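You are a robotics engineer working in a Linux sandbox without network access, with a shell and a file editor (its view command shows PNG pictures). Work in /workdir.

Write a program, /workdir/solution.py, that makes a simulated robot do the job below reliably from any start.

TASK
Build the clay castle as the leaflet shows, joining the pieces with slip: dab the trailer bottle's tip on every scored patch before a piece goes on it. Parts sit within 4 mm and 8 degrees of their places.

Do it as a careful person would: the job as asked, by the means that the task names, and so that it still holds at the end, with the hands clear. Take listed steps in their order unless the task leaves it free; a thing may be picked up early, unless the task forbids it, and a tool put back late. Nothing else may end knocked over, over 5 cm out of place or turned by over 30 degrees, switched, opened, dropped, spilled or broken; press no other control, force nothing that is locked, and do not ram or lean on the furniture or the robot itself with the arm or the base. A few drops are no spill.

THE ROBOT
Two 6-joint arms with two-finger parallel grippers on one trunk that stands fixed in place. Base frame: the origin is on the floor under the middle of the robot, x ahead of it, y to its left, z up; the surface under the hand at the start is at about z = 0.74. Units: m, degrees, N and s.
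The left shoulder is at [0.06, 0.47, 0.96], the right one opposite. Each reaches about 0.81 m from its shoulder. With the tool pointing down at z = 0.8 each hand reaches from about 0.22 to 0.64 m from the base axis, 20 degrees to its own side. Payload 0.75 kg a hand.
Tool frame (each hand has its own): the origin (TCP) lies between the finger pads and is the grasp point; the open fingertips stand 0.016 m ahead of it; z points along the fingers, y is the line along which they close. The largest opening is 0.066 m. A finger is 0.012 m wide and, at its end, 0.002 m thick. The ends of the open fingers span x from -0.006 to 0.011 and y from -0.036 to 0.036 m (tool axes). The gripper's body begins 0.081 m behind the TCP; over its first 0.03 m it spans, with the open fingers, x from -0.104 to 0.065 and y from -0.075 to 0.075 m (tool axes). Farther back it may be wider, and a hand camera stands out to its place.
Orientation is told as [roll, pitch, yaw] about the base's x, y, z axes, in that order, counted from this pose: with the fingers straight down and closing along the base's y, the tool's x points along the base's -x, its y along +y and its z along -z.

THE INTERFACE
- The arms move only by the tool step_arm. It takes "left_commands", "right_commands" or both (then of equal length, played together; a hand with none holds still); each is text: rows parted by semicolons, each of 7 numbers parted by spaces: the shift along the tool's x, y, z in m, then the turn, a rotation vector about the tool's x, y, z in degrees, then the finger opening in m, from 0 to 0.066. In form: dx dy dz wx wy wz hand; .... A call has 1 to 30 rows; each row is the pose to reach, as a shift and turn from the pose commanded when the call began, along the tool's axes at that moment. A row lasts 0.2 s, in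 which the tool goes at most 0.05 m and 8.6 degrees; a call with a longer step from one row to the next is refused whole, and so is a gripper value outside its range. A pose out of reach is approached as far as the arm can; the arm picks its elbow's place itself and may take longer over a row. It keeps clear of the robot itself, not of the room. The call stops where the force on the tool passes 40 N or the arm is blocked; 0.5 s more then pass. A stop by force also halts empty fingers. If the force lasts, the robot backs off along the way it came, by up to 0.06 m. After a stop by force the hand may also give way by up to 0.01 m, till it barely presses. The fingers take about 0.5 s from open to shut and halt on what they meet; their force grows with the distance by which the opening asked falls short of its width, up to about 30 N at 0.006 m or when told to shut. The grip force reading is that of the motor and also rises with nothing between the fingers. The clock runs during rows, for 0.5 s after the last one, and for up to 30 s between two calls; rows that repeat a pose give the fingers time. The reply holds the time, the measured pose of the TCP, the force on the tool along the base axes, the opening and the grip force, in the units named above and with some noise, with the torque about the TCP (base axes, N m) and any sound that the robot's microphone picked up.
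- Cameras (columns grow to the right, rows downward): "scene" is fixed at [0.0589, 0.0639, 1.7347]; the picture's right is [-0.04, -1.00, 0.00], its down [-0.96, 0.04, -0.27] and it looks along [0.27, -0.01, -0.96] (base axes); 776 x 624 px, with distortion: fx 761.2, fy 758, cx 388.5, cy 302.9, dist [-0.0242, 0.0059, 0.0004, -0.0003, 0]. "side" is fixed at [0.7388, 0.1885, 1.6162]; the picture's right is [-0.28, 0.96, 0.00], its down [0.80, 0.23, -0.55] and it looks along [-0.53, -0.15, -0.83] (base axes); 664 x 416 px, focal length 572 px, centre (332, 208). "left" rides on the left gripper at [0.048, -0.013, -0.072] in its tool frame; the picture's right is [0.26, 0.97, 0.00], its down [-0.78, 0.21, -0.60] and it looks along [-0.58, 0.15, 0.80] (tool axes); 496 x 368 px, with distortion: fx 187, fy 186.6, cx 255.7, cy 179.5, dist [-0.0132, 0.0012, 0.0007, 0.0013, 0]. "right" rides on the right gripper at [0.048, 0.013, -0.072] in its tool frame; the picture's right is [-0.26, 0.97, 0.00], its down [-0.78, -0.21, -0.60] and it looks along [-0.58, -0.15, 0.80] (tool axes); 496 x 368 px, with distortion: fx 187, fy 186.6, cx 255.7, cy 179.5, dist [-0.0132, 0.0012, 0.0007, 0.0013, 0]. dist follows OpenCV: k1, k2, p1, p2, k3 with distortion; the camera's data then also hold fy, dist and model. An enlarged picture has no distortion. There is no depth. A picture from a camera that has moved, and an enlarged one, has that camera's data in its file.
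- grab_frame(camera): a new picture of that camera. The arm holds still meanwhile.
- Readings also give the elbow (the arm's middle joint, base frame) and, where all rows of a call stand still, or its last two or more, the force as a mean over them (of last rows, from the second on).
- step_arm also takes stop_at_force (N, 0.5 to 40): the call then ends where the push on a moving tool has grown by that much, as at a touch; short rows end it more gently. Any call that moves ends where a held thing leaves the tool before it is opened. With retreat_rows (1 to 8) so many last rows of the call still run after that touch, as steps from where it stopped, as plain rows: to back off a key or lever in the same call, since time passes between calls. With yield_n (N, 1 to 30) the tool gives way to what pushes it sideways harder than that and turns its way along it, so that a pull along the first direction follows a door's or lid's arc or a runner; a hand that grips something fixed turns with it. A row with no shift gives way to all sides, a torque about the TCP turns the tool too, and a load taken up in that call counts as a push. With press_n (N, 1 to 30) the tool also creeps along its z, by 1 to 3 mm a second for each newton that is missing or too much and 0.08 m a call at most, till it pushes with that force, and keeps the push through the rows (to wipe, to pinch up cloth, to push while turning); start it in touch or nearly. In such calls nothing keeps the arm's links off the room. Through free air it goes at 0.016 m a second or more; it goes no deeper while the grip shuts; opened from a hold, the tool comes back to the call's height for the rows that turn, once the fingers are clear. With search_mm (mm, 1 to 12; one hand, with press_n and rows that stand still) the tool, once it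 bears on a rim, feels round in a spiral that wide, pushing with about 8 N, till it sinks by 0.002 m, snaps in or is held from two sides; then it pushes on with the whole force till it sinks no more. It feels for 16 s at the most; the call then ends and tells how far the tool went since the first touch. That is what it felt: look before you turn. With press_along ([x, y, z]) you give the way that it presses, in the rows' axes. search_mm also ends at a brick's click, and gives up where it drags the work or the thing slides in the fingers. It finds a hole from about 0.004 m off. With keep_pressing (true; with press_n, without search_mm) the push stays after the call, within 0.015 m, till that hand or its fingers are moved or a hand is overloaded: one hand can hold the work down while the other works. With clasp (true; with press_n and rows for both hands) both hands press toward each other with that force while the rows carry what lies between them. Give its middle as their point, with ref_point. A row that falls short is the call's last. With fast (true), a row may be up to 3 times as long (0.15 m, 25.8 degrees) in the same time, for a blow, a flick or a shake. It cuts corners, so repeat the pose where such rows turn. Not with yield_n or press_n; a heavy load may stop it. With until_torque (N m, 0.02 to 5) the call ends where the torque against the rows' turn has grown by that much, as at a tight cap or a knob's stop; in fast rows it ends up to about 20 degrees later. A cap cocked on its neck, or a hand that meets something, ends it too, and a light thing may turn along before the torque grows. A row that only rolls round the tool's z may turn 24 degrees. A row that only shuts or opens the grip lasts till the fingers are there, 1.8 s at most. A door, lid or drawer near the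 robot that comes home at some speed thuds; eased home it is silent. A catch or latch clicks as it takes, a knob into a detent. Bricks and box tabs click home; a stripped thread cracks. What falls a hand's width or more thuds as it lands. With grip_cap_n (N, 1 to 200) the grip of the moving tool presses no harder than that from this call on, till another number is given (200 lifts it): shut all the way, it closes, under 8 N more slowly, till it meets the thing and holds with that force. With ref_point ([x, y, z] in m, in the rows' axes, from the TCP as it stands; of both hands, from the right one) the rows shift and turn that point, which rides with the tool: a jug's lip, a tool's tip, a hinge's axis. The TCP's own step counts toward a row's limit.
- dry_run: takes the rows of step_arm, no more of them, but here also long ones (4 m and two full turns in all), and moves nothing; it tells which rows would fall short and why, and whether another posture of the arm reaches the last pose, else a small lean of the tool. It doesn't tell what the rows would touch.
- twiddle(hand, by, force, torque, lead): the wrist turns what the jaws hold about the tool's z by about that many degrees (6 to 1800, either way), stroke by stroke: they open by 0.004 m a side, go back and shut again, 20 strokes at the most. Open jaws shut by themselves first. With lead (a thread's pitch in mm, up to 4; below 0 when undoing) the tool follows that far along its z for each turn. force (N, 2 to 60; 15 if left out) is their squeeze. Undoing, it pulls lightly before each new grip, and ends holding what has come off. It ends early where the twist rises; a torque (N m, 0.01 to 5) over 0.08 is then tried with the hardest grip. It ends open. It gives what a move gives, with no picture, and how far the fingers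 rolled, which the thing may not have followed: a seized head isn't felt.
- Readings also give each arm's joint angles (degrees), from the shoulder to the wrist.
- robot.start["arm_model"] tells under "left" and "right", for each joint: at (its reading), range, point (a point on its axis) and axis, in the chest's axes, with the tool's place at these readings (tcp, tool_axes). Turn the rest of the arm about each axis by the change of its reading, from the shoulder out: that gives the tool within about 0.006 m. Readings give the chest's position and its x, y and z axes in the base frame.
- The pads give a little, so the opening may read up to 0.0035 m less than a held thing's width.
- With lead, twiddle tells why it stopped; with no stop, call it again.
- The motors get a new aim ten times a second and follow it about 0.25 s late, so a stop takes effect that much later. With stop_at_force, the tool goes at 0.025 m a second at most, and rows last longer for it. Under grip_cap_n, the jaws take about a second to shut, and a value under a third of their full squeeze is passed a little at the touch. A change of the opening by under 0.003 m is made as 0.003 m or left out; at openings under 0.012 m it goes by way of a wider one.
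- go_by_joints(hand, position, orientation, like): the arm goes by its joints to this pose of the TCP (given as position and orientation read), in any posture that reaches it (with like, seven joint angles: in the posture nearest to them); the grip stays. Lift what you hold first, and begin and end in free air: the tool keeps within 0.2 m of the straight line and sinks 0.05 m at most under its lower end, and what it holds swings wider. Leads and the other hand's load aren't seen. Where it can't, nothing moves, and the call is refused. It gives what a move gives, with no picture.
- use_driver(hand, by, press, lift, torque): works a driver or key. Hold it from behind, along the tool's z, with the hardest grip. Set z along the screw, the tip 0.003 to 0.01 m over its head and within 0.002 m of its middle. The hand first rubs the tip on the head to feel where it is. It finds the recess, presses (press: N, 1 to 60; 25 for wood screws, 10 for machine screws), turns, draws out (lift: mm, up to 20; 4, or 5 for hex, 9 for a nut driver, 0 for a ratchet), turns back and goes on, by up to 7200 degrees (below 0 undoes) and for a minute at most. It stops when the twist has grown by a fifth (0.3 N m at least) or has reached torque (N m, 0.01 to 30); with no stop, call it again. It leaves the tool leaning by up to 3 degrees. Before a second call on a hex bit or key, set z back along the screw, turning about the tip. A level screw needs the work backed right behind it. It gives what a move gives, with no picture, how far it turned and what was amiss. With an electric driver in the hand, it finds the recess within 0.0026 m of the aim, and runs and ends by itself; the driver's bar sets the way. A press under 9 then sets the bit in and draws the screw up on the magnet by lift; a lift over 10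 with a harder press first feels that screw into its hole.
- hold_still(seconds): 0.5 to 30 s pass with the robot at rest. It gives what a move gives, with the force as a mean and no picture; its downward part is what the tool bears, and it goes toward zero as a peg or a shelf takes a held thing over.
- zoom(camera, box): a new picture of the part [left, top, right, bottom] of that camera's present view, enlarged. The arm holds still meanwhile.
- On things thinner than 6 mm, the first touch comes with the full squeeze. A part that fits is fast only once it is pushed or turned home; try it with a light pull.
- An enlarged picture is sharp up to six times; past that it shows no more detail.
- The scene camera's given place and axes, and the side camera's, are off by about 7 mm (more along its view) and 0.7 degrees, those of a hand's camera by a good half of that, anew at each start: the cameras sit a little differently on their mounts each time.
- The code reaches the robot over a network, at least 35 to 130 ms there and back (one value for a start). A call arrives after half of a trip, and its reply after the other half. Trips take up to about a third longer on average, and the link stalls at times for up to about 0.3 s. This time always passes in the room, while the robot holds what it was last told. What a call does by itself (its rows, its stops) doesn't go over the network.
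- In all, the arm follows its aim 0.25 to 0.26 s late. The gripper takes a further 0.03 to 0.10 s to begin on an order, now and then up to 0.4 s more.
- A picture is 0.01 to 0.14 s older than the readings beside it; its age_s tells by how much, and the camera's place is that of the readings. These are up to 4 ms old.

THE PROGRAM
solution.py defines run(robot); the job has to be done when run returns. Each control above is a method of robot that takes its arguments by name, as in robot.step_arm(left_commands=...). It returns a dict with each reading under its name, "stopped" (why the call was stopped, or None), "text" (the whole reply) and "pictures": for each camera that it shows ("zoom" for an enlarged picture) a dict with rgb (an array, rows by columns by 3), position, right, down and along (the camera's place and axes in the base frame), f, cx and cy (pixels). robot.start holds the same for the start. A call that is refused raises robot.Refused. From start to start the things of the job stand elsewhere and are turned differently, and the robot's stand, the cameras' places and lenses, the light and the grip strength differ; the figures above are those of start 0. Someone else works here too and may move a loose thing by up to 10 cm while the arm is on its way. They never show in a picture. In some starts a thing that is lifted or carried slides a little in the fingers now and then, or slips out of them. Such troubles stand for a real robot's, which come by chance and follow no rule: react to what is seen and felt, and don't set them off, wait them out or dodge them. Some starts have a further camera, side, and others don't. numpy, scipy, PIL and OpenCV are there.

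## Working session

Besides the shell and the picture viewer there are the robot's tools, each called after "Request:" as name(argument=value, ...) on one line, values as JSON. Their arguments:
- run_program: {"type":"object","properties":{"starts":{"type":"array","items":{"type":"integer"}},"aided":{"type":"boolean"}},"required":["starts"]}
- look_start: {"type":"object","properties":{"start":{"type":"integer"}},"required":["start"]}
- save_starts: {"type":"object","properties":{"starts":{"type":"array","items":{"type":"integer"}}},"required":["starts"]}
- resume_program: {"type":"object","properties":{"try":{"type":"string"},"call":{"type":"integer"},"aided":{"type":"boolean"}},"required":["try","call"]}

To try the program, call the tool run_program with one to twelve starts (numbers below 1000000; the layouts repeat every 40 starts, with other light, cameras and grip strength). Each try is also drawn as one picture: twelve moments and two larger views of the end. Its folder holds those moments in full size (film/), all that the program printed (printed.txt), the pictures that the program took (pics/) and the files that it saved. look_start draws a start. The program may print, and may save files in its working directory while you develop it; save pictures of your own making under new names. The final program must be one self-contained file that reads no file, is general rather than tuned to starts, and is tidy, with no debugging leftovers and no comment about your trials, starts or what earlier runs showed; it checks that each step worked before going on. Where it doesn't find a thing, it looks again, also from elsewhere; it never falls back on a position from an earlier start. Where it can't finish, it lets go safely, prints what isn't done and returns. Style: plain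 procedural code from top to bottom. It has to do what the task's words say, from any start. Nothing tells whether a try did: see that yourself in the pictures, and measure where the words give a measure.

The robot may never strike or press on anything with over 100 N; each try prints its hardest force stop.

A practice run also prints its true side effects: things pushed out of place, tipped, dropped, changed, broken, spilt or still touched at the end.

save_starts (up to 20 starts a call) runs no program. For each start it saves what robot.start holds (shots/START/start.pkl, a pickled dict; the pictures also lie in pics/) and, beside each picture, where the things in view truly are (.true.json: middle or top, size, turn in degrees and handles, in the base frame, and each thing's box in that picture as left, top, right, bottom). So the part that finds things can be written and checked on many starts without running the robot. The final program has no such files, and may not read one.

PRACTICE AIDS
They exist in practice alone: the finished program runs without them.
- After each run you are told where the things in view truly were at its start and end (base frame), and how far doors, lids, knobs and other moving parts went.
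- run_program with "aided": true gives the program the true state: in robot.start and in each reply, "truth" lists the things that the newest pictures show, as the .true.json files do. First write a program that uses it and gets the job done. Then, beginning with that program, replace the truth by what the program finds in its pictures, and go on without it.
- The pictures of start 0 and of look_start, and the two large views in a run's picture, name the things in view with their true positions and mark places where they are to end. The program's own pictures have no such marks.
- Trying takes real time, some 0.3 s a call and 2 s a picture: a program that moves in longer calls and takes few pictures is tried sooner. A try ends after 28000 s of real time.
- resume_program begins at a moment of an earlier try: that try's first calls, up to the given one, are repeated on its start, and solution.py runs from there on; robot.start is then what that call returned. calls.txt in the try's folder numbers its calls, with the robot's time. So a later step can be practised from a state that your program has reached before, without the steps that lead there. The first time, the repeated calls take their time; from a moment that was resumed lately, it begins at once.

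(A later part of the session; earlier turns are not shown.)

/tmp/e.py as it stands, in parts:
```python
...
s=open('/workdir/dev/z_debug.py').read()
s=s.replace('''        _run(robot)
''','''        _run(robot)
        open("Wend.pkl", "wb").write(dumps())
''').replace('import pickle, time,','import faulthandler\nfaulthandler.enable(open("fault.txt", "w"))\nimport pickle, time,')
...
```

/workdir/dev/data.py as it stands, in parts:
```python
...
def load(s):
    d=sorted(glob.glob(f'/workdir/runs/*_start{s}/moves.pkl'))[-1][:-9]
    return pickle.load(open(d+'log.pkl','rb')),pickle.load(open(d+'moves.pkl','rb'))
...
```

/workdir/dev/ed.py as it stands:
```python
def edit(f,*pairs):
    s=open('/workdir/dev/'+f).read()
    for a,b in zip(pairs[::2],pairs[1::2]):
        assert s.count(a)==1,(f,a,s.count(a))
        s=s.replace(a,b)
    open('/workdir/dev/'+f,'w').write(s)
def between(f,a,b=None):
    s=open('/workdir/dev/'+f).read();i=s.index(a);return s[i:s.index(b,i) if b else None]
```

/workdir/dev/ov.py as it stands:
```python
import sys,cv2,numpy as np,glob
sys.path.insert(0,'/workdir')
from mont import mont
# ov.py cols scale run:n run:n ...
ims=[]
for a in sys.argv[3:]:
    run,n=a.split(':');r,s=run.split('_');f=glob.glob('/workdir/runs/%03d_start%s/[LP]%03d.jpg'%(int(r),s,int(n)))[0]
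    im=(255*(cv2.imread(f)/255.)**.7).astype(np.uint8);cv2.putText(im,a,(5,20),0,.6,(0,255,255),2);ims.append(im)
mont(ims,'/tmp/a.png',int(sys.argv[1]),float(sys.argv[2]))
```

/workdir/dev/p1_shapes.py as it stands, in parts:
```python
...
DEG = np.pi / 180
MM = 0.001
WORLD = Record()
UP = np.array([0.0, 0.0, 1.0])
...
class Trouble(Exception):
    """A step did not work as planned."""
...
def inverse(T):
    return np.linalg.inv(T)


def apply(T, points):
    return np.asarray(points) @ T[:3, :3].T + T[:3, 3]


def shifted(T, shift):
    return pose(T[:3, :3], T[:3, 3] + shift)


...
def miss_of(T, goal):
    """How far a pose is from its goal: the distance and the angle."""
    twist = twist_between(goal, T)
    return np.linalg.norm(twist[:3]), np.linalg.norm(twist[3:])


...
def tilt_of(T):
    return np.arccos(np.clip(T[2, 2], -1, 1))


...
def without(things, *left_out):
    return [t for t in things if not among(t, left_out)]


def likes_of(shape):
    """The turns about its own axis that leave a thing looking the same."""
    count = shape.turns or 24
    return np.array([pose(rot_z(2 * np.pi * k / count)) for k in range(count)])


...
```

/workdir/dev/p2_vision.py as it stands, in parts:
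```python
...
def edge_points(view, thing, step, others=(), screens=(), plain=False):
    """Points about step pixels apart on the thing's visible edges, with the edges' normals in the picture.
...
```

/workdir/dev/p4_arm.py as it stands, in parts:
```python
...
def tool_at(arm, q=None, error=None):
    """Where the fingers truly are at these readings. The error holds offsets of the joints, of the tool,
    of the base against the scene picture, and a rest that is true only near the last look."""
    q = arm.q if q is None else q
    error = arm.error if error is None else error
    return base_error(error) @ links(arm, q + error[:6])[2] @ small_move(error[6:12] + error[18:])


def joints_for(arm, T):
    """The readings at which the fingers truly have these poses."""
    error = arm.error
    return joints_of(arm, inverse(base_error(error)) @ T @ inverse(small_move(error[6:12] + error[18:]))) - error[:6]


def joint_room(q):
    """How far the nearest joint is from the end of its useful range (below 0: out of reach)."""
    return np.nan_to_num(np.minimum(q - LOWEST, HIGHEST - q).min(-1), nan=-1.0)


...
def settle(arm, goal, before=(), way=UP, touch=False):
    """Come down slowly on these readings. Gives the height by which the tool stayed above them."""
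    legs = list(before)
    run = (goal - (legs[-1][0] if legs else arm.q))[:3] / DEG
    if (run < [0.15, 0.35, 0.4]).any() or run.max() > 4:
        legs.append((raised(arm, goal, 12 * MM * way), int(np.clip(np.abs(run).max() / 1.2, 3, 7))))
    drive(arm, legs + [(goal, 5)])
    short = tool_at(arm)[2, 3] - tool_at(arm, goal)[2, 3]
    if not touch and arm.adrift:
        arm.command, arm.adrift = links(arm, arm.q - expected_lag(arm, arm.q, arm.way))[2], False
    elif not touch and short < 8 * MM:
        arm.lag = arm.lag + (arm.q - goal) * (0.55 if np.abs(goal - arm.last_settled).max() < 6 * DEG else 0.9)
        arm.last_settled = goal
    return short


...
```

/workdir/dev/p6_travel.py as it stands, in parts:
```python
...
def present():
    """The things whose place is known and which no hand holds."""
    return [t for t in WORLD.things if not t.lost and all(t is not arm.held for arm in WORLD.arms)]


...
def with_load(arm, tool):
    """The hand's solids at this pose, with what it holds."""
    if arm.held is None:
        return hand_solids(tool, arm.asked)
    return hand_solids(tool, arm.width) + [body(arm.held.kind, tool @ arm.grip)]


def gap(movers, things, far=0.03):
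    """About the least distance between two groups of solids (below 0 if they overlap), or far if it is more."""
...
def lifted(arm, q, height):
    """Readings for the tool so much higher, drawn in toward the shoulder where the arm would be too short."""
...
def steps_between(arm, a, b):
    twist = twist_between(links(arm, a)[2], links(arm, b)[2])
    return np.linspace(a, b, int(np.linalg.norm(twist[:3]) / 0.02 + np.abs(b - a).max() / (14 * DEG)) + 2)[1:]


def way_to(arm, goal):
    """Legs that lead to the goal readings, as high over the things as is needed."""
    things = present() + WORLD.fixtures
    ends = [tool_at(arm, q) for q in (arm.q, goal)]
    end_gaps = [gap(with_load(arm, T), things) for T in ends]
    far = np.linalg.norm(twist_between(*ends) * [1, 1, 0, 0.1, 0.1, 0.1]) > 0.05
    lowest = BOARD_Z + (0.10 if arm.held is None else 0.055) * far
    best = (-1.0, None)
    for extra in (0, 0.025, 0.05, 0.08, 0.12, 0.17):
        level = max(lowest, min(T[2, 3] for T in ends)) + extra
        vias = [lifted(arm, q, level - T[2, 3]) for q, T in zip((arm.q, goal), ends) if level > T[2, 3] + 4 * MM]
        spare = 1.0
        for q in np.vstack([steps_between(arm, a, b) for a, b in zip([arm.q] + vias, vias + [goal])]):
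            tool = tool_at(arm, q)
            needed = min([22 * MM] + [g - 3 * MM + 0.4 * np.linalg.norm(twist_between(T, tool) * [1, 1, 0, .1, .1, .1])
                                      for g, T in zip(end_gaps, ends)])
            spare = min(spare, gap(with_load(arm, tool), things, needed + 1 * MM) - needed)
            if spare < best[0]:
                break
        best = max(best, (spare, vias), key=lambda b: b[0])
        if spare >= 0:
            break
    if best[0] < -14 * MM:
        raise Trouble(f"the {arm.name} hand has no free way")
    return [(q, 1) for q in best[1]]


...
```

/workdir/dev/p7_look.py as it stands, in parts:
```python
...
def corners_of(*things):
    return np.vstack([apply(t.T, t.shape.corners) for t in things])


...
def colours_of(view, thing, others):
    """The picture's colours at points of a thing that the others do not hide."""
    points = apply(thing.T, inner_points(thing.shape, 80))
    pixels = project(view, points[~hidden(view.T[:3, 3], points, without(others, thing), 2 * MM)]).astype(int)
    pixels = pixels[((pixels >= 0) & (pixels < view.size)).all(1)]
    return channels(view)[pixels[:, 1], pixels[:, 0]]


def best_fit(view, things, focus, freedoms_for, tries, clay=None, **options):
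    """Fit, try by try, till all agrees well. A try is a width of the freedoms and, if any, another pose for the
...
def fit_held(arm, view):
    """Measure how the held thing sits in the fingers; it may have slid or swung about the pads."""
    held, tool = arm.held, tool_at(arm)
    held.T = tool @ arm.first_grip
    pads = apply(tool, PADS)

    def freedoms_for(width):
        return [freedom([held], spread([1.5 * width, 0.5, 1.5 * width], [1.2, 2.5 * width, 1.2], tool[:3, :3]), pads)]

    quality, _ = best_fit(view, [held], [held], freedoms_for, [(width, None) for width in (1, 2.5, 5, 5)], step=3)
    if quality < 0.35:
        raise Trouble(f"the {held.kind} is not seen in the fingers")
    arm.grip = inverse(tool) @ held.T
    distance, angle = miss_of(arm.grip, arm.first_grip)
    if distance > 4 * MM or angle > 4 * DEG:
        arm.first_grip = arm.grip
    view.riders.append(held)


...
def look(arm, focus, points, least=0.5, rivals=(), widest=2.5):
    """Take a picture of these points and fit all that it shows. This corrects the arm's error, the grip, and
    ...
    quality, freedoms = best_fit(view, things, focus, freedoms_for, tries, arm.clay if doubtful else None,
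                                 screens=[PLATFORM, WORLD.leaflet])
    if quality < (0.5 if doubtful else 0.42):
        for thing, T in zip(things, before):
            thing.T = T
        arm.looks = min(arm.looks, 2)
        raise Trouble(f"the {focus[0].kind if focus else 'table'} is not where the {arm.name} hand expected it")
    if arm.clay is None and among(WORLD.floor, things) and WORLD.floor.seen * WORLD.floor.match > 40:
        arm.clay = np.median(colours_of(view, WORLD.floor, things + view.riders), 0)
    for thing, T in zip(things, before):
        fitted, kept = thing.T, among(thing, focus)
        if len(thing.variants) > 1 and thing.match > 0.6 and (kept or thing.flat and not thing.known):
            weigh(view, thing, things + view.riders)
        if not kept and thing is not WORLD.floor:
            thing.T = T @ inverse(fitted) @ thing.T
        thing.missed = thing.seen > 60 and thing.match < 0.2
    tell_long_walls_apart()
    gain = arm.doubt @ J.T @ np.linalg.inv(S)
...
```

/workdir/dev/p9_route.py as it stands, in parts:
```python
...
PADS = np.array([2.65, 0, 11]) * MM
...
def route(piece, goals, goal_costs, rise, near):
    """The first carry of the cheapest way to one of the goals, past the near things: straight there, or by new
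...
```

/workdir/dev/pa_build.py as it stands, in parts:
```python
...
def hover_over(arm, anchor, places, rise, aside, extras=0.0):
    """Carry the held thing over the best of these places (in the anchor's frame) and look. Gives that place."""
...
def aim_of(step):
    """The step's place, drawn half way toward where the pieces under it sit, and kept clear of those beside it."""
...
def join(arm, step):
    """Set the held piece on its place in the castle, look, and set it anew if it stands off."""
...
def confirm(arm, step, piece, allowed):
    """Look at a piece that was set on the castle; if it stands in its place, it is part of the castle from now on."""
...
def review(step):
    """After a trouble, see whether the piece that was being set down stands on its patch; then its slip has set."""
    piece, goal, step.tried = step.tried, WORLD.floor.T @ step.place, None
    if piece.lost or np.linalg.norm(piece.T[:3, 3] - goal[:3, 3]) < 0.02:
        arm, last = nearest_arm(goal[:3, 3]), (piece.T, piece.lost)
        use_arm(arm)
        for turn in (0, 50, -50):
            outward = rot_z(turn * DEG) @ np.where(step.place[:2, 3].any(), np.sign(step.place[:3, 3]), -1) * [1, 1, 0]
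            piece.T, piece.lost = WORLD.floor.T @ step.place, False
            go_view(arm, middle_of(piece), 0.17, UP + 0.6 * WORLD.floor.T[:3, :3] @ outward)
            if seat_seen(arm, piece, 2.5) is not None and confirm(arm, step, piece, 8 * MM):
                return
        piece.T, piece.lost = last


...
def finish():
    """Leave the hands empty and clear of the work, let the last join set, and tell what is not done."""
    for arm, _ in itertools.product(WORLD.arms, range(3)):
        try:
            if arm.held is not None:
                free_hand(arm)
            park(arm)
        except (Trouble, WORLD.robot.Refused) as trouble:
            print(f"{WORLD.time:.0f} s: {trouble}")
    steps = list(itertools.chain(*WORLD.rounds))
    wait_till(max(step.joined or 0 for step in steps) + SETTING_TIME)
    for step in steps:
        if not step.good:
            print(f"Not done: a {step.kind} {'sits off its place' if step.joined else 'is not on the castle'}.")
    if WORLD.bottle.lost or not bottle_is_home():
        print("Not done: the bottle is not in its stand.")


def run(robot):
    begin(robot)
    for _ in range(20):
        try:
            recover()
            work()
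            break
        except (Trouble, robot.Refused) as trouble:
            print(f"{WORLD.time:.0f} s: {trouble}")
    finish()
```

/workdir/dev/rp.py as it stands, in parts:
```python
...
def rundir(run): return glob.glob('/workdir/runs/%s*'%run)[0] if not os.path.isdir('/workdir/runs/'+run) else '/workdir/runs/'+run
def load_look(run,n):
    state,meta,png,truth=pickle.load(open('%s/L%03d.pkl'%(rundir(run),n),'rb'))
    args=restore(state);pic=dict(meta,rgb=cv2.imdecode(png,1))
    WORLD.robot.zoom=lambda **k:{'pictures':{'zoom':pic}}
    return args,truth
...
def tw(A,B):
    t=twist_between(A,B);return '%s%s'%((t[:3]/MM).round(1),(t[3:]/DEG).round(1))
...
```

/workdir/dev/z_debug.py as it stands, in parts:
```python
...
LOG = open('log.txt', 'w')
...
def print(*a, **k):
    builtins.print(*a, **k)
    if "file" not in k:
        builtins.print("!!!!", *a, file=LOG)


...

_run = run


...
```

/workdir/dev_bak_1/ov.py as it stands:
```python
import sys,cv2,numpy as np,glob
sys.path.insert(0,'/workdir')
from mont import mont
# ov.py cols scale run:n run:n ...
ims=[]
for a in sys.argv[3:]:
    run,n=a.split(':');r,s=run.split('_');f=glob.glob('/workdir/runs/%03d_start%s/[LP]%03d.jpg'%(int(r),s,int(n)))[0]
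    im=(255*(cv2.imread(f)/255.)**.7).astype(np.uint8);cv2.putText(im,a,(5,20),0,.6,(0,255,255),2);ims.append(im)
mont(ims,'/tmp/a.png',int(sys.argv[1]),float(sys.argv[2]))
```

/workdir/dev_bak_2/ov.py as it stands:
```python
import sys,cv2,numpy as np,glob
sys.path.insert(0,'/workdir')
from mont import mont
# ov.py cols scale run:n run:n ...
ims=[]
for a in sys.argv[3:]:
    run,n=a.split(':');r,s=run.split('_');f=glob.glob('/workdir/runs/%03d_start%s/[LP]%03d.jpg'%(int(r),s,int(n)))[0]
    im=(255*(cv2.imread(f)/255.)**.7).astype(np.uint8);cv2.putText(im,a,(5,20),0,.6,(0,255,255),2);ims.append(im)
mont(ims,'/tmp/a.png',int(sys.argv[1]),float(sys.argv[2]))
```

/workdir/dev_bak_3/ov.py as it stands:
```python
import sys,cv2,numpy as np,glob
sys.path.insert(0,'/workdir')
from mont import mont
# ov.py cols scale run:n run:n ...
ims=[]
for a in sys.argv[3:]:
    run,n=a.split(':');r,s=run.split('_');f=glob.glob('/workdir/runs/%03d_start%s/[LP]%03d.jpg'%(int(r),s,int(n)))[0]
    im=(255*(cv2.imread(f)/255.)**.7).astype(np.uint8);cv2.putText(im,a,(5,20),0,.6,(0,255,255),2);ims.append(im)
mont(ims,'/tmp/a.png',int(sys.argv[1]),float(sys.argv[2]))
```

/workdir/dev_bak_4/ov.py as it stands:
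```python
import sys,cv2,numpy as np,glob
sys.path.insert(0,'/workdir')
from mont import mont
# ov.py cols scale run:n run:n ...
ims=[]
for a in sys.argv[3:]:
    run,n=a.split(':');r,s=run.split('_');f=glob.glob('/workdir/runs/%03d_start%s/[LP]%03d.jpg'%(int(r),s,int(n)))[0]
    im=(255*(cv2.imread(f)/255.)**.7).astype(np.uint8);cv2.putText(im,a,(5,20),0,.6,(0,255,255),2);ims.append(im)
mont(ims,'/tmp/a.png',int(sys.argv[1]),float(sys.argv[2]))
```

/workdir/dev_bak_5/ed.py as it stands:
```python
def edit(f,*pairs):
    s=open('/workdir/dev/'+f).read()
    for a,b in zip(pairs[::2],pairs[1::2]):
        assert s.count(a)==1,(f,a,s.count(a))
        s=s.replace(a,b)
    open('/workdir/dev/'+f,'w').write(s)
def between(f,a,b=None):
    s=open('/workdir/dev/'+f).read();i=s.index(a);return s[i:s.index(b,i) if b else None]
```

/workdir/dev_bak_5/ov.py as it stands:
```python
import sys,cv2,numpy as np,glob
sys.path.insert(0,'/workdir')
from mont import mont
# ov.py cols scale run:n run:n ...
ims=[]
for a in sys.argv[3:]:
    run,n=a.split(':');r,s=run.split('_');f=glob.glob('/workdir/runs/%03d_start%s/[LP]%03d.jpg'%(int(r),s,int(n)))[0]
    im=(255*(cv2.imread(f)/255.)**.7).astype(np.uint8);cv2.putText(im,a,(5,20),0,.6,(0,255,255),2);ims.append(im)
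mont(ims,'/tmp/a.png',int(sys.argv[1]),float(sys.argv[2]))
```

View /tmp/a.png

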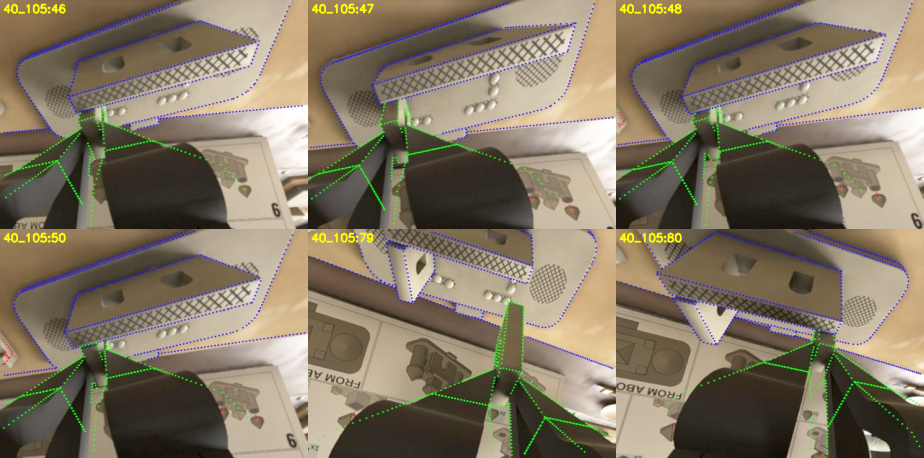

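```bash
cd /workdir/dev; export OMP_NUM_THREADS=1; python3 - <<'EOF'
from ed import *
edit('p7_look.py','''    held, tool = arm.held, tool_at(arm)
    held.T = tool @ arm.first_grip
    pads = apply(tool, PADS)
''','''    held, tool = arm.held, tool_at(arm)
    held.T, pads = tool @ arm.grip, apply(tool, PADS)
    free, shown = (len(edge_points(view, held, 3, [held], view.riders + screens)[0]) for screens in ([], present()))
    if shown < min(0.6 * free, 50):
        view.riders.append(held)
        return
    covered = shown < 0.85 * free
    held.T = tool @ (arm.grip if covered else arm.first_grip)
''','''    quality, _ = best_fit(view, [held], [held], freedoms_for, [(width, None) for width in (1, 2.5, 5, 5)], step=3)
''','''    tries = [(width, None) for width in ((0.3, 1, 2.5) if covered else (1, 2.5, 5, 5))]
    quality, _ = best_fit(view, [held], [held], freedoms_for, tries, screens=present(), step=3)
''','''it may have slid or swung about the pads."""''','''it may have slid or swung about the pads.
    Where other things cover much of it, the last measure counts for more than this picture."""''',
'''        arm.clay = np.median(colours_of(view, WORLD.floor, things + view.riders), 0)
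''','''        colours = colours_of(view, WORLD.floor, things + view.riders)
        arm.clay = np.median(colours, 0) if len(colours) > 8 else None
''')
edit('p4_arm.py','''    legs = list(before)
    run =''','''    if not joint_room(goal) > -5 * DEG:
        raise Trouble(f"the {arm.name} arm cannot reach there")
    legs = list(before)
    run =''')
EOF
cat > /tmp/h1.py <<'EOF'
exec(open('/workdir/dev/rp.py').read())
for run,ns in (('040_start105',(45,46,79,80)),):
  for n in ns:
    (arm,focus,points,least,rivals,widest),truth=load_look(run,n);g=arm.grip
    look(arm,focus,points,least,rivals,widest);print(n,tw(g,arm.grip),arm.held.seen,round(arm.held.match,2))
EOF
python3 /tmp/h1.py; cd ../runs; grep -n "pick\|join\|put_down\|!!!!\|dab_patch\|clear_away" 040_start72/log.txt | cut -c1-130 | head -32; grep -B14 "430 s" 040_start72/log.txt | cut -c1-200
```

```text
45 [ 0.1  0.1 -0.8][-0.2  0.   0.6] 152 0.83
46 [0. 0. 0.][0. 0. 0.] 152 0.82
79 [ 0.1 -0.  -0.3][0.1 0.6 0.2] 174 0.86
80 [0. 0. 0.][0. 0. 0.] 175 0.86
18:[   86 c37 p19] pick window wall left tilt 20 at [545.8  91.5 748. ] cost 5.0
28:[  102 c47 p22] put_down window wall on board
36:[  112 c54 p24] pick short wall left tilt 27 at [608.6 177.8 758.6] cost 26.9
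44:[  131 c62 p26] put_down short wall on board
52:[  142 c69 p28] pick short wall right tilt 30 at [393.4  51.1 752.8] cost 19.7
59:[  168 c78 p29] put_down short wall on board
66:[  183 c86 p31] pick short wall right tilt 30 at [ 461.1 -248.2  752.8] cost 12.1
71:[  194 c91 p32] put_down short wall on board
78:[  208 c99 p34] pick bottle right tilt 20 at [ 495.4 -369.1  760. ] cost 0.1
84:[  230 c106 p35] dab_patch [-30.8  22.   10. ] grip 20 in view True
105:[  272 c127 p40] dab_patch [-37.  -10.5  10. ] grip 20 in view True
113:[  288 c137 p43] dab_patch [ 37.  -10.5  10. ] grip 20 in view True
121:[  303 c147 p46] dab_patch [-37.8 -22.   10. ] grip 20 in view True
129:[  319 c157 p49] dab_patch [ 17.6 -22.   10. ] grip 20 in view True
137:[  335 c167 p52] put_down bottle on stand
143:[  347 c173 p53] pick window wall right tilt 20 at [367.  -95.8 748. ] cost 0.4
148:[  358 c178 p54] join window wall
168:[  382 c196 p62] pick short wall right tilt 40 at [ 437.9 -252.2  747.9] cost 5.7
175:[  394 c203 p64] join short wall
198:!!!! 430 s: the right arm cannot reach there
210:[  446 c245 p86] pick gate wall left tilt 0 at [473.6 106.2 748. ] cost 5.3
215:[  464 c251 p87] put_down gate wall on board
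223:[  473 c258 p89] clear_away 
224:[  473 c258 p89] pick short wall left tilt 50 at [552.6 -34.6 758.2] cost 3.9
233:[  499 c267 p91] put_down short wall on board
243:[  516 c277 p94] pick bottle right tilt 40 at [ 493.  -371.1  760. ] cost 1.9
252:[  543 c287 p96] dab_patch [-37.  -10.5  10. ] grip 40 in view True
254:!!!! 548 s: the floor is not where the right hand expected it
257:[  555 c298 p104] put_down bottle on stand
273:!!!! 618 s: the short wall is not where it seemed to lie
284:!!!! 672 s: the short wall is not where it seemed to lie
291:[  688 c357 p136] pick short wall right tilt 40 at [ 553.4 -342.1  748. ] cost 6.2
[  415 c213 p68]   touch_down -> 1.0 0.0s
[  415 c214 p69] L61 r q0.50/0.97 0.2s tool[-0.2 0.1 0.4][0. 0.1 0. ] held(201)[13.6 -0.7 -7. ][-1.4 2.4 -1.3] true-mine [-1.7 13.1  2.5]
[  418 c215 p69]     settle touch miss [-0.1 0.1 0.3][ 0.  0.1 -0.1] F [-1.3, -2.5, 3.7]
[  420 c216 p69]     settle touch miss [-0.7 0.8 2.8][-0.1 0.2 0.4] F [-10.7, -9.6, 4.5]
[  420 c216 p69]   touch_down -> -1.9 0.0s
[  422 c218 p69]     fingers 33.6 -> 33.2
[  422 c219 p70] L62 r q0.47 0.4s tool[ 0.1 -0.4 -0.3][ 0. 0. -0.] short wall(43,0.60,0.19)[-1.  1.5 0. ][-0.  0.  1.2] floor(213,0.61,0.53)[-0.3 -0.7 0. ][-0.1 0.  0.2] true-mine [ 0.2 11.   1.5]
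[  423 c220 p70]     fingers 0.0 -> 9.0
[  423 c221 p71] L63 r q0.51/0.94 0.2s tool[-0.1 -0.1 0. ][-0. -0. 0.] held(182)[-3.4 1.5 1.8][ 0.4 -1.2 1.4] true-mine [1.3 8.  0.6]
[  426 c222 p71]     settle touch miss [-0.  1.2 2.8][0. 0.1 0.4] F [1.8, 0.1, 6.3]
[  426 c222 p71]   touch_down -> 0.3 0.0s
[  428 c224 p71]     fingers 33.6 -> 34.0
[  428 c225 p72] L64 r q0.38 0.5s tool[ 0.1 0.1 -0. ][0. 0. 0.] short wall(50,0.60,0.10)[0. 0. 0.][0. 0. 0.] floor(202,0.64,0.55)[0. 0. 0.][0. 0. 0.] true-mine [0.6 7.3 0.6]
[  430 c227 p73] L65 r q0.78 0.2s tool[-0.3 -1.1 -0.3][-0.1 -0. -0. ] short wall(75,0.80,0.53)[0.3 6.2 0. ][-0. -0.  1.1] floor(172,0.90,0.79)[ 0.3 -1. -0. ][0.2 0. 0. ] true-mine [0.7 0.1 0.6]
!!!! 430 s: the right arm cannot reach there
```

```bash
cd /workdir/runs; sed -n 175,184p 040_start72/log.txt | cut -c1-200; sed -n 199,209p 040_start72/log.txt | cut -c1-200;  cd ../dev; python3 ov.py 3 0.62 40_72:57 40_72:58 40_72:59 40_72:60 40_72:61 40_72:65
```

```text
[  394 c203 p64] join short wall
[  403 c206 p65] L57 r q0.75/0.90 0.1s tool[-0.3 -0.2 0.7][-0.3 -0.1 0.1] floor(130,0.92,0.74)[ 0.2 -0.3 -0. ][ 0.1 0. -0. ] held(173)[0.2 0.2 0.2][-0.2 -0.1 0.2] true-mine [ 1.1 -0.1 -0. ]
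[  406 c207 p65]     settle miss [-1.7 -1.4 -9.2][-1.2 1.1 -0.3] F [-6.3, -5.4, 0.5]
[  406 c208 p66] L58 r q0.76/1.01 0.1s tool[-0.3 -0.1 -0.1][-0.1 -0.1 0. ] held(166)[-0.1 -0.1 0.1][ 0.1 -0.2 0. ] true-mine [ 0.6 -0.2 -0.3]
[  409 c209 p66]     settle miss [ 1.7 -0.5 2.4][ 0.1 -0.1 0.2] F [-5.4, -3.5, 1.5]
[  409 c210 p67] L59 r q0.76/1.06 0.1s tool[-0. -0.1 0. ][ 0. -0. -0.] held(169)[-0. -0.1 0.3][ 0. -0.1 -0.1] true-mine [1.3 0.  0.3]
[  412 c211 p67]     settle miss [-0.5 -1.3 -0.3][-0. -0.1 -0.4] F [3.7, 2.8, 0.6]
[  412 c212 p68] L60 r q0.48/0.94 0.2s tool[ 0.1 -0.1 -0.7][ 0.1 0. -0.1] held(168)[-1.6 -0.5 -0.7][ 0.3 -0. -0.4] true-mine [ 0.6 -1.1 -1. ]
[  415 c213 p68]     settle touch miss [-1.1 -0.3 3.5][-0.1 0.4 0.2] F [-3.2, -3.8, 4.3]
[  415 c213 p68]   touch_down -> 1.0 0.0s
[  430 c227 p73] recover 
[  436 c236 p80] P66 0.4s lost [] tipped [('bottle', 0), ('tower', 1)] unknown []
[  436 c236 p80] ROUND ['short wall', 'short wall', 'gate wall']
[  436 c236 p80] review short wall
[  442 c238 p81] L67 r q0.70 0.3s tool[-0.1 -0.2 -0. ][0.1 0.1 0.1] short wall(56,0.75,0.61)[ 1.8 11.1 -0. ][-0.  0.  1.7] floor(265,0.87,0.82)[-0.2 0.7 0. ][-0. 0. 0.] true-mine [0.6 0.2 0.7]
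[  442 c239 p82] L68 r q0.78 0.1s tool[0.3 0.3 0. ][ 0. -0. -0.] short wall(56,0.80,0.67)[ 0.1 0.2 -0. ][-0.  0.  0.2] floor(267,0.91,0.87)[0. 0.2 0. ][-0. 0. 0.] true-mine [0.6 0.2 0.7]
[  444 c241 p83] L69 r q0.79 0.3s tool[-0.1 -0. -0. ][0. 0. 0.] short wall(55,0.84,0.71)[ 2. 10.1 -0. ][-0.  0.  1.5] floor(259,0.91,0.87)[ 0.1 -0.1 0. ][-0.  0. -0.1] true-mine [0.6 0.3 0.7]
[  444 c242 p84] L70 r q0.82 0.1s tool[0.1 0.1 0. ][0. 0. 0.] short wall(55,0.84,0.71)[ 0.1 0.1 -0. ][-0. -0.  0.5] floor(259,0.91,0.87)[0.1 0.1 0. ][-0. 0. 0.] true-mine [0.6 0.2 0.7]
[  446 c244 p85] L71 r q0.79 0.3s tool[-0.2 -0.1 -0. ][0. 0. 0.] short wall(57,0.84,0.71)[ 1.9 10.6 -0. ][-0. -0.  1.3] floor(264,0.90,0.86)[-0.1 0.2 0. ][-0. -0. 0.] true-mine [0.6 0.2 0.7]
[  446 c245 p86] L72 r q0.79 0.1s tool[-0.  0.1 -0.1][0. 0. 0.] short wall(57,0.81,0.67)[-0.1 0. -0. ][-0.  0.  0.5] floor(267,0.90,0.85)[-0.  0.1 0. ][-0. 0. 0.] true-mine [0.7 0.2 0.7]
[  446 c245 p86] ROUND ['short wall', 'short wall', 'gate wall']
```

View /tmp/a.png

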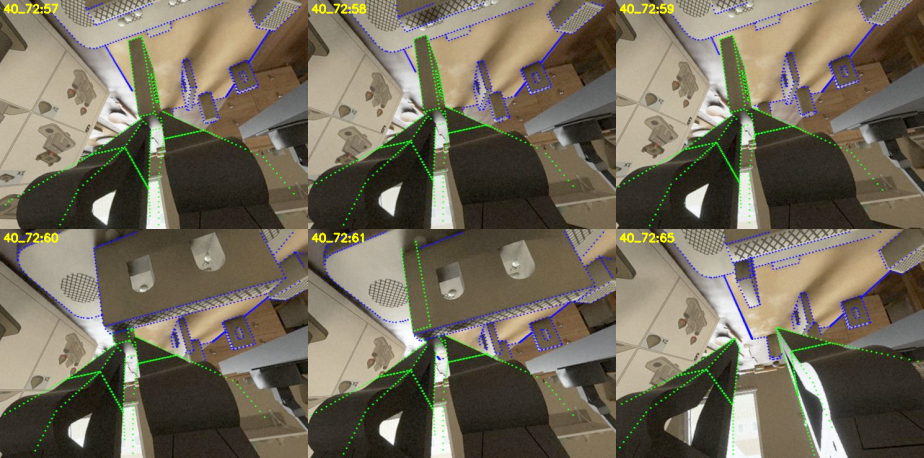

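```bash
cd /workdir/runs; grep -B6 "810 s" 040_start139/log.txt | cut -c1-190; grep -B7 "1122 s" 040_start139/log.txt | cut -c1-190; echo 88; grep -B6 "272 s" 040_start88/log.txt | cut -c1-190;  grep -B5 "966 s" 040_start88/log.txt | cut -c1-190; echo 107; grep -B3 "167 s" 040_start107/log.txt | cut -c1-190; echo 105; grep -B2 "74 s" 040_start105/log.txt | cut -c1-190; echo; grep -B4 "lost its hold" 040_start{100,108}/log.txt | cut -c22-150; grep -B4 "255 s" 040_start139/log.txt | cut -c1-150
```

```text
[  798 c410 p149]     settle miss [-0.9 -0.8 -0.1][ 0.2 -0.1 -0.1] F [0.0, 0.4, 2.2]
[  800 c411 p149]     fingers 0.0 -> 29.0
[  801 c412 p149] join turret
[  808 c414 p150] L130 r q0.53/0.68 0.4s tool[ 0.  0.2 -1.1][-0.1 -0.1 -0.2] floor(309,0.70,0.64)[-0.1 1.1 -0. ][-0.1 -0. -0. ] held(123)[-0.6 -0.2 -0.6][-0.4 -0.5 0.5] true-mine [-0.1 -0.8 
[  810 c415 p150]     settle miss [ 1.9 -1.6 -2.9][-1.4 0.5 0. ] F [0.0, -1.2, 1.4]
[  810 c416 p151] L131 r q0.55/0.78 0.2s tool[-0.2 0.4 0.1][ 0. -0.1 0.1] held(119)[ 2.2 0.1 -0.3][ 0.3 9.6 -0.3] true-mine [ 0.3 -1.5  2.4]
!!!! 810 s: the turret cannot be set down there as it is held
[ 1094 c573 p207]    seats true-mine  win -0.1 -0.0 sho 0.1 0.8 sho -0.1 -0.0 gat 0.1 0.2 roo -0.3 -0.3 tur -0.8 0.5 spi -0.2 0.2 tow 1.4 0.9
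[ 1094 c573 p207] pick tower right tilt 40 at [429.4   3.4 765.9] cost 3.0
[ 1113 c577 p207]     settle miss [-1.8 -1.2 -1.2][0.1 0.7 0.2] F [0.2, 0.2, 1.5]
[ 1113 c578 p208] L182 r q0.79 0.1s tool[-0.2 0.5 -1.2][-0.  0.2 0.2] tower(173,0.81,0.67)[ 0.6 0.3 -0. ][0. 0. 0.]
[ 1116 c579 p208]     settle miss [-0.3 0.2 0.4][-0.1 -0.  0.1] F [0.2, 1.7, 2.0]
[ 1117 c580 p208]     fingers 0.0 -> 34.7
[ 1119 c581 p208] join tower
!!!! 1122 s: the right hand lost its hold
88
[  262 c144 p48]     settle miss [ 0.6 -0.2 -0.7][-0.3 0.1 0. ] F [-2.1, -2.5, 2.0]
[  263 c145 p48]     fingers 0.0 -> 9.1
[  264 c146 p48] join window wall
[  269 c148 p49] L39 r q0.68/0.93 0.1s tool[-0.1 -0.4 -0.6][ 0. -0.1 0.1] floor(138,0.95,0.65)[-0.  0.3 0. ][-0.  0. -0.2] held(335)[ 0.9 -0.  0. ][-0.1 0.3 0.3] true-mine [-0.1  0.6  1.2]
[  272 c149 p49]     settle miss [-0.3 -3.6 -3.8][-0.8 0.5 -0.6] F [-9.0, -5.0, 0.4]
[  272 c150 p50] L40 r q0.72/1.03 0.2s tool[-0.2 -0. -0.3][-0.1 -0.1 0. ] held(284)[-0.2 0.1 -5.7][ 1.4 -1.6 -0.7] true-mine [ 0.7  3.6 -3.3]
!!!! 272 s: the window wall cannot be set down there as it is held
[  961 c555 p185]     settle miss [0.5 0.1 2.3][0.5 0.3 0.3] F [1.0, 1.3, 2.2]
[  961 c556 p186] L168 r q0.78 0.1s tool[ 0.5 -0.  0.8][0. 0.1 0. ] tower(156,0.80,0.69)[0.5 1.7 0. ][ 0. -0. -0.]
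[  963 c557 p186]     settle miss [ 0.  0.1 -1.6][-0.1 -0.  0.2] F [0.1, 1.0, 2.9]
[  964 c558 p186]     fingers 0.0 -> 34.6
[  966 c559 p186] join tower
!!!! 966 s: the right hand has no free way
107
[  165 c79 p31] L23 r q0.92/1.06 0.1s tool[0.4 0. 0.3][ 0. -0. -0.1] held(285)[-0.1 -0.1 -0.1][ 0. -0. 0.] true-mine [-1.1  0.5  0.8]
[  165 c79 p31] dab_patch [-37.8 -22.   10. ] grip 21 in view True
[  167 c81 p32] L24 r q0.83/0.36 0.3s tool[-0. -0.1 -0.1][ 0. -0. 0.] floor(99,0.73,0.08)[0. 0. 0.][0. 0. 0.] held(260)[-0.1 0.2 0.2][-0.1 -0.  0.1] true-mine [2.9 2.1 0.1]
!!!! 167 s: the floor is not where the right hand expected it
105
[   66 c27 p14] ROUND ['window wall', 'short wall', 'short wall', 'gate wall']
[   74 c30 p15] L8 l q0.24 0.3s tool[ 0.4 -0.2 0. ][ 0.  0.1 -0. ] turret(142,0.29,0.06)[0. 0. 0.][0. 0. 0.]
!!!! 74 s: the turret is not where the left hand expected it

[  964 c538 p177] L169 l q0.92 0.1s tool[ 1.7 -0.1 0.9][-0.3 -0.3 0.3] tower(159,0.94,0.80)[-0.4 1.1 0. ][-0. 0. -0.]
[  966 c539 p177]     settle miss [-1.2 -2. -1.4][ 0.2 0.2 -0.3] F [-0.9, 0.3, 2.1]
[  968 c540 p177]     settle miss [-0.2 0.4 -0.5][ 0.1 0.1 -0.1] F [1.9, 0.3, 1.6]
[  970 c541 p177]     fingers 0.0 -> 34.5
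!!!! 972 s: the left hand lost its hold

[  254 c124 p43]     settle miss [-0.6 0.5 2.3][ 0.1 0.1 -0.1] F [0.1, 1.5, 2.0]
[  256 c125 p43]     settle miss [ 0.2 -0.2 -0.6][ 0.1 -0.1 -0.1] F [1.4, -1.2, 2.1]
[  258 c126 p43]     fingers 0.0 -> 9.0
[  259 c127 p43] join window wall
!!!! 261 s: the left hand lost its hold
[  246 c103 p48]     settle miss [1. 0.6 1.7][ 0. -0.3 0.3] F [1.9, 1.0, 1.9]
[  248 c104 p48]     settle miss [-0.8 -0.5 -1.2][-0.1 -0.2 -0.1] F [2.3, 0.8, 1.0]
[  250 c105 p48]     fingers 0.0 -> 10.6
[  251 c106 p48] put_down short wall on board
!!!! 255 s: the right hand lost its hold
```

```bash
cd /workdir/dev; export OMP_NUM_THREADS=1; cat > heldstat.py <<'EOF'
exec(open('/workdir/dev/rp.py').read())
import re
DN={'gate wall':'gate wall','window wall':'window wall','short wall':'short wall','round tower':'tower','cone roof':'cone','battlement roof':'roof','square turret':'turret','pyramid spire':'spire','slip trailer bottle':'bottle','castle floor':'floor'}
def centre(t):
    c=corners_of(t) if t.kind!='floor' else apply(t.T,[[0,-.0065,.005]])
    return (c.min(0)+c.max(0))/2
def err(thing,truth):
    got=[]
    for t in (thing,WORLD.floor):
        c=[np.array(x['centre']) for x in truth if DN.get(x['name'])==t.kind]
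        if not c: return None
        got.append(min(c,key=lambda p:np.linalg.norm(p-centre(t)))-centre(t))
    return (got[0]-got[1])/MM
def job(run):
    out=[];log=open(rundir(run)+'/log.txt').read();grip=None;last=None
    for m in re.finditer(r'\] (?:L(\d+) \w q\S* .* held|    fingers 0\.0)',log):
        if not m.group(1): grip=None;continue
        n=int(m.group(1))
        (arm,focus,points,least,rivals,widest),truth=load_look(run,n)
        if arm.held.kind=='bottle' and not BOTTLE: continue
        if grip is None: grip=(arm.grip,arm.first_grip)
        arm.grip,arm.first_grip=grip;before=arm.grip
        try: look(arm,focus,points,least,rivals,widest);ok=''
        except Trouble as e: ok=str(e)
        grip=(arm.grip,arm.first_grip)
        h=arm.held;h.T=tool_at(arm)@arm.grip;e=err(h,truth)
        out.append((run,n,h.kind,e,miss_of(before,arm.grip),ok))
    return out
BOTTLE=0
if __name__=='__main__':
    from multiprocessing import Pool
    runs=[os.path.basename(d) for r in sys.argv[1:] for d in sorted(glob.glob('/workdir/runs/%s*'%r))]
    R=[x for o in Pool(2).map(job,runs,1) for x in o]
    E=np.array([x[3] for x in R if x[3] is not None]);d=np.linalg.norm(E-[0,0,.6],axis=1)
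    print(len(E),'pct50/90/97',np.percentile(d,[50,90,97]).round(2),'>3:',(d>3).sum(),'>4:',(d>4).sum(),'troubles',sum(x[5]!='' for x in R))
    for x in R:
        if x[5] or x[3] is not None and (np.linalg.norm(x[3]-[0,0,.6])>3.3 or x[4][0]>3.5*MM or x[4][1]>4*DEG):
            print(x[0][1:3]+x[0][9:].rjust(4,'_'),x[1],x[2][:6],x[3] is not None and x[3].round(1),'jump %.1f %.0f'%(x[4][0]/MM,x[4][1]/DEG),x[5][:30])
EOF
timeout 570 python3 heldstat.py 036 040 2>&1 | tail -50
```

```text
36__68 52 short  [ 0.2  0.8 -2.8] jump 0.2 0 
36__68 53 short  [-0.9  0.7 -2.9] jump 0.4 1 
36__68 59 gate w [ 0.4  0.  -0.9] jump 6.8 4 
36__68 119 spire [0.1 0.4 1.3] jump 4.4 2 
36__68 135 tower [0.3 0.6 0.2] jump 4.9 1 
36__69 31 window [-4.9 -3.4 -0.1] jump 1.2 0 
36__69 32 window [-3.8 -3.3 -0.6] jump 0.1 0 
36__69 117 tower [-3.7 -2.   0.6] jump 1.3 1 
36__69 118 tower [-3.2 -1.7 -0.1] jump 0.0 0 
36__69 122 tower [-1.1 -3.2  1.7] jump 1.6 1 
36__71 36 window [-0.3 -0.9 -1.1] jump 13.0 0 
36__71 44 window [ 1.1  0.4 -1.4] jump 6.7 2 
36__78 97 turret [ 0.1 -0.9  1.7] jump 4.0 4 
36__78 106 tower [-1.5  0.7  1. ] jump 4.9 3 
36__84 21 short  [-5.8 -2.1 -0.7] jump 1.4 0 
36__84 82 roof [ 0.  -0.1  2.1] jump 5.2 1 
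36__84 127 tower [-3.1 -1.3  3.3] jump 0.3 1 
36__85 44 short  [-0.1  1.1 -2.7] jump 5.3 2 
36__85 98 tower [-1.3  1.3  3.6] jump 2.1 0 
36__99 20 window [ 0.6 -0.2 -2.4] jump 13.6 1 
40_100 51 short  [ 4.2 -0.   1.7] jump 0.4 0 
40_100 52 short  [ 4.1 -2.1  1.7] jump 1.7 5 
40_100 53 short  [ 3.4 -1.1  2.8] jump 1.3 2 
40_100 54 short  [ 3.9 -1.7  1.8] jump 0.2 0 
40_100 55 short  [ 3.2 -1.7  2.7] jump 0.7 1 
40_100 57 short  [ 4.  -0.7 -0.1] jump 4.5 5 
40_100 67 short  [-1.2  0.9  0.7] jump 11.7 2 
40_100 134 tower [-0.1  2.3  0.1] jump 6.0 5 
40_108 50 short  [ 1.2 -0.6 -0.1] jump 3.6 5 
40_109 125 tower [-4.1  0.6 -0.9] jump 0.7 0 
40_109 126 tower [-3.6  0.6 -0.6] jump 0.0 0 
40_111 55 short  [ 1.2 -0.4  2.7] jump 7.3 8 
40_139 29 window [2.6 2.3 0.5] jump 3.6 1 
40_139 30 window [2.1 2.5 1.2] jump 0.3 0 
40_139 70 short  [-3.6  1.8  4.3] jump 3.1 3 
40_139 71 short  [-3.4  2.3  3.4] jump 0.6 1 
40_139 73 short  [-2.3  1.8  3. ] jump 0.5 1 
40_139 112 roof [-0.2  0.3  0.6] jump 6.0 1 
40_139 120 turret [2.7 3.8 0.8] jump 1.9 1 
40_139 131 turret [ 0.4 -1.4  2.6] jump 2.6 10 
40_139 134 turret [-0.8  3.9  1.3] jump 0.2 0 
40_139 138 turret [ 0.1  0.  -0.5] jump 1.4 4 
40_139 147 tower [ 2.4  3.3 -0.8] jump 0.8 1 
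40__72 63 short  [-0.1 11.1  1.5] jump 0.0 0 
40__72 78 short  [ -32.1 -136.4   -8.9] jump 0.9 0 
40__72 79 short  [ -34.2 -135.7  -14.4] jump 0.5 1 
40__88 48 window [ 1.2  5.8 -5. ] jump 8.1 2 
40__88 49 window [ 1.5  4.6 -6.9] jump 2.7 3 
40__88 50 window [ 1.9  4.6 -7.1] jump 0.1 0 
40__88 51 window [ 2.2  5.4 -5.4] jump 1.9 2 
```

```bash
cd /workdir/dev; export OMP_NUM_THREADS=1; python3 ov.py 3 0.85 40_88:39 40_88:40 40_88:48 40_100:51 40_139:70 40_139:131
```

```text
(no output)
```

View /tmp/a.png

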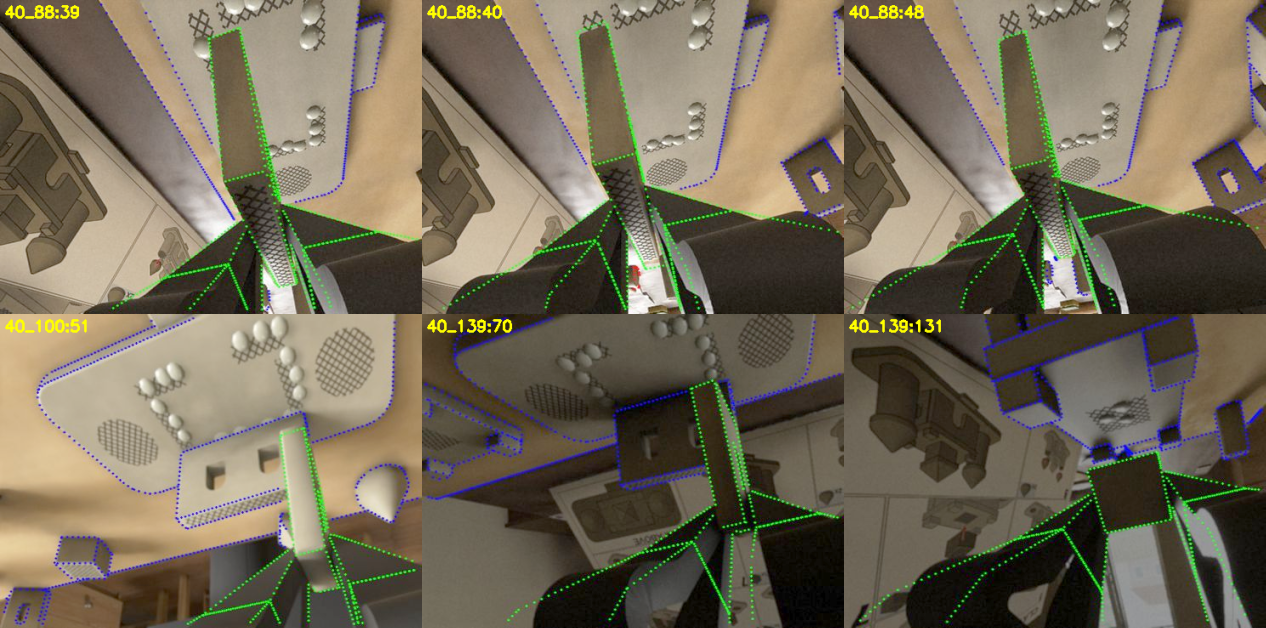

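```bash
cd /workdir/dev; export OMP_NUM_THREADS=1; cat > /tmp/w1.py <<'EOF'
exec(open('/workdir/dev/rp.py').read())
(arm,focus,*_),truth=load_look('040_start88',168)
p=focus[0];st=[s for s in WORLD.rounds[3] if not s.joined][0];goal=WORLD.floor.T@st.place
c=route(p,[goal],[0],st.rise,without(present(),p));print(c.arm.name,c.cost,c.last,p.T[:3,3],tilt_of(p.T)/DEG)
arm.held,arm.width,arm.grip=p,c.width,inverse(c.grasp);arm.q=joints_for(arm,shifted(p.T@c.grasp,.03*UP));print('from',(arm.q/DEG).round())
def way2(arm,goal):
    print('goal',(goal/DEG).round(),tool_at(arm,goal)[:3,3].round(3),'now',tool_at(arm)[:3,3].round(3))
    things=present()+WORLD.fixtures
    for h in (0,.05,.1,.17):
        vias=[lifted(arm,q,h) for q in (arm.q,goal)]
        Q=np.vstack([steps_between(arm,a,b) for a,b in zip([arm.q]+vias,vias+[goal])])
        g=[min((gap(with_load(arm,tool_at(arm,q)),[t]),t.kind) for t in things) for q in Q];i=min(range(len(g)),key=lambda i:g[i])
        print(h,g[i],i,len(Q),tool_at(arm,Q[i])[:3,3].round(3),tool_at(arm,Q[i])[:3,2].round(2))
    raise SystemExit
way_to=way2
hover_over(arm,WORLD.floor,aim_of(st)@likes_of(p.shape),st.rise,st.aside)
EOF
python3 /tmp/w1.py
```

```text
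right 2.3200056030897946 True [0.426 0.108 0.766] 90.01520303689273
from [  66.   52.   67.  -41.   37. -116.]
goal [ 21.  39.  76.  58.  61. -99.] [ 0.515 -0.14   0.9  ] now [0.374 0.078 0.801]
0 (np.float64(-0.016253835369757042), 'floor') 16 23 [ 0.477 -0.103  0.838] [-0.02  0.51 -0.86]
0.05 (np.float64(-0.014505695111258272), 'floor') 13 26 [ 0.459 -0.064  0.859] [ 0.12  0.34 -0.93]
0.1 (np.float64(-0.005656674668519351), 'floor') 17 32 [ 0.468 -0.066  0.918] [ 0.1   0.42 -0.9 ]
0.17 (np.float64(0.013801412997308849), 'floor') 39 40 [ 0.515 -0.14   0.9  ] [-0.01  0.77 -0.63]
```

```bash
cd /workdir/dev; export OMP_NUM_THREADS=1; python3 - <<'EOF'
from ed import *
edit('p6_travel.py','(0, 0.025, 0.05, 0.08, 0.12, 0.17):','(0, 0.025, 0.05, 0.08, 0.12, 0.16, 0.2, 0.25):')
edit('pa_build.py','confirm(arm, step, piece, 8 * MM)','confirm(arm, step, piece, 14 * MM)',
'except (Trouble, WORLD.robot.Refused) as trouble:','except (Trouble, WORLD.robot.Refused, ValueError) as trouble:',
'except (Trouble, robot.Refused) as trouble:','except (Trouble, robot.Refused, ValueError) as trouble:')
edit('z_debug.py','''_run = run
''','''def loud(name):
    inner = globals()[name]

    def outer(*a, **k):
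        try:
            return inner(*a, **k)
        except ValueError:
            traceback.print_exc(file=LOG)
            raise
    globals()[name] = outer


loud("work"), loud("recover"), loud("free_hand")
_run = run
''')
EOF
cat > tooltrace.py <<'EOF'
import pickle,glob,sys
for run in sys.argv[2:]:
    last=None;out=[]
    for f in sorted(glob.glob('/workdir/runs/%s/L*.pkl'%run)):
        tr=pickle.load(open(f,'rb'))[3]
        for t in tr:
            if sys.argv[1] in t['name']:
                v=(t['centre'],t['yaw'],t['tilt'])
                if v!=last: out.append('%s %s %d/%d'%(f[-7:-4],' '.join('%.0f'%(c*1000) for c in v[0]),v[1],v[2]))
                last=v
    print(run,' | '.join(out[:14]))
EOF
python3 tooltrace.py scoring 040_start108 036_start68 040_start100 040_start109 040_start88 040_start139; grep -A7 -m1 "pick tower" ../runs/040_start108/log.txt | cut -c1-170
```

```text
040_start108 002 518 259 746 -86/37 | 037 518 259 746 -86/36 | 123 523 259 746 -86/7
036_start68 002 518 259 746 -86/37 | 035 518 259 746 -86/36 | 101 523 259 746 -86/11
040_start100 002 568 159 746 -86/35 | 134 569 159 746 -86/30
040_start109 002 565 208 746 -86/69 | 041 564 208 746 -86/69 | 125 563 208 746 -86/80
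040_start88 002 619 209 746 -86/30 | 130 619 209 746 -86/27
040_start139 002 625 159 746 -86/25 | 147 625 159 746 -86/27
[  744 c400 p135] pick tower left tilt 12 at [477.  301.  773.3] cost 7.4
[  755 c402 p135]     settle miss [ 2.1 -2.8 -0.4][-0.6 -0.1 0. ] F [0.5, -0.1, 2.6]
[  755 c403 p136] L122 l q0.95 0.1s tool[-0.1 0.2 -0.1][ 0. -0.1 -0. ] tower(152,0.97,0.88)[-0.3 0.3 0.6][-0.1 -0.4 -0.6]
[  757 c404 p136]     settle miss [-1.4 -0.8 0.1][-0.1 0.1 -0.1] F [1.6, 0.0, 2.5]
[  760 c405 p136]     settle miss [-1.5 0.5 -0.1][ 0.3 0.2 -0.3] F [0.3, 0.4, 1.3]
[  762 c406 p136]     settle miss [ 0.7 -0.2 -0.8][-0.1 -0.1 -0.2] F [1.5, -0.7, 2.9]
[  763 c407 p136]     fingers 0.0 -> 34.8
[  765 c408 p136] put_down tower on board
```

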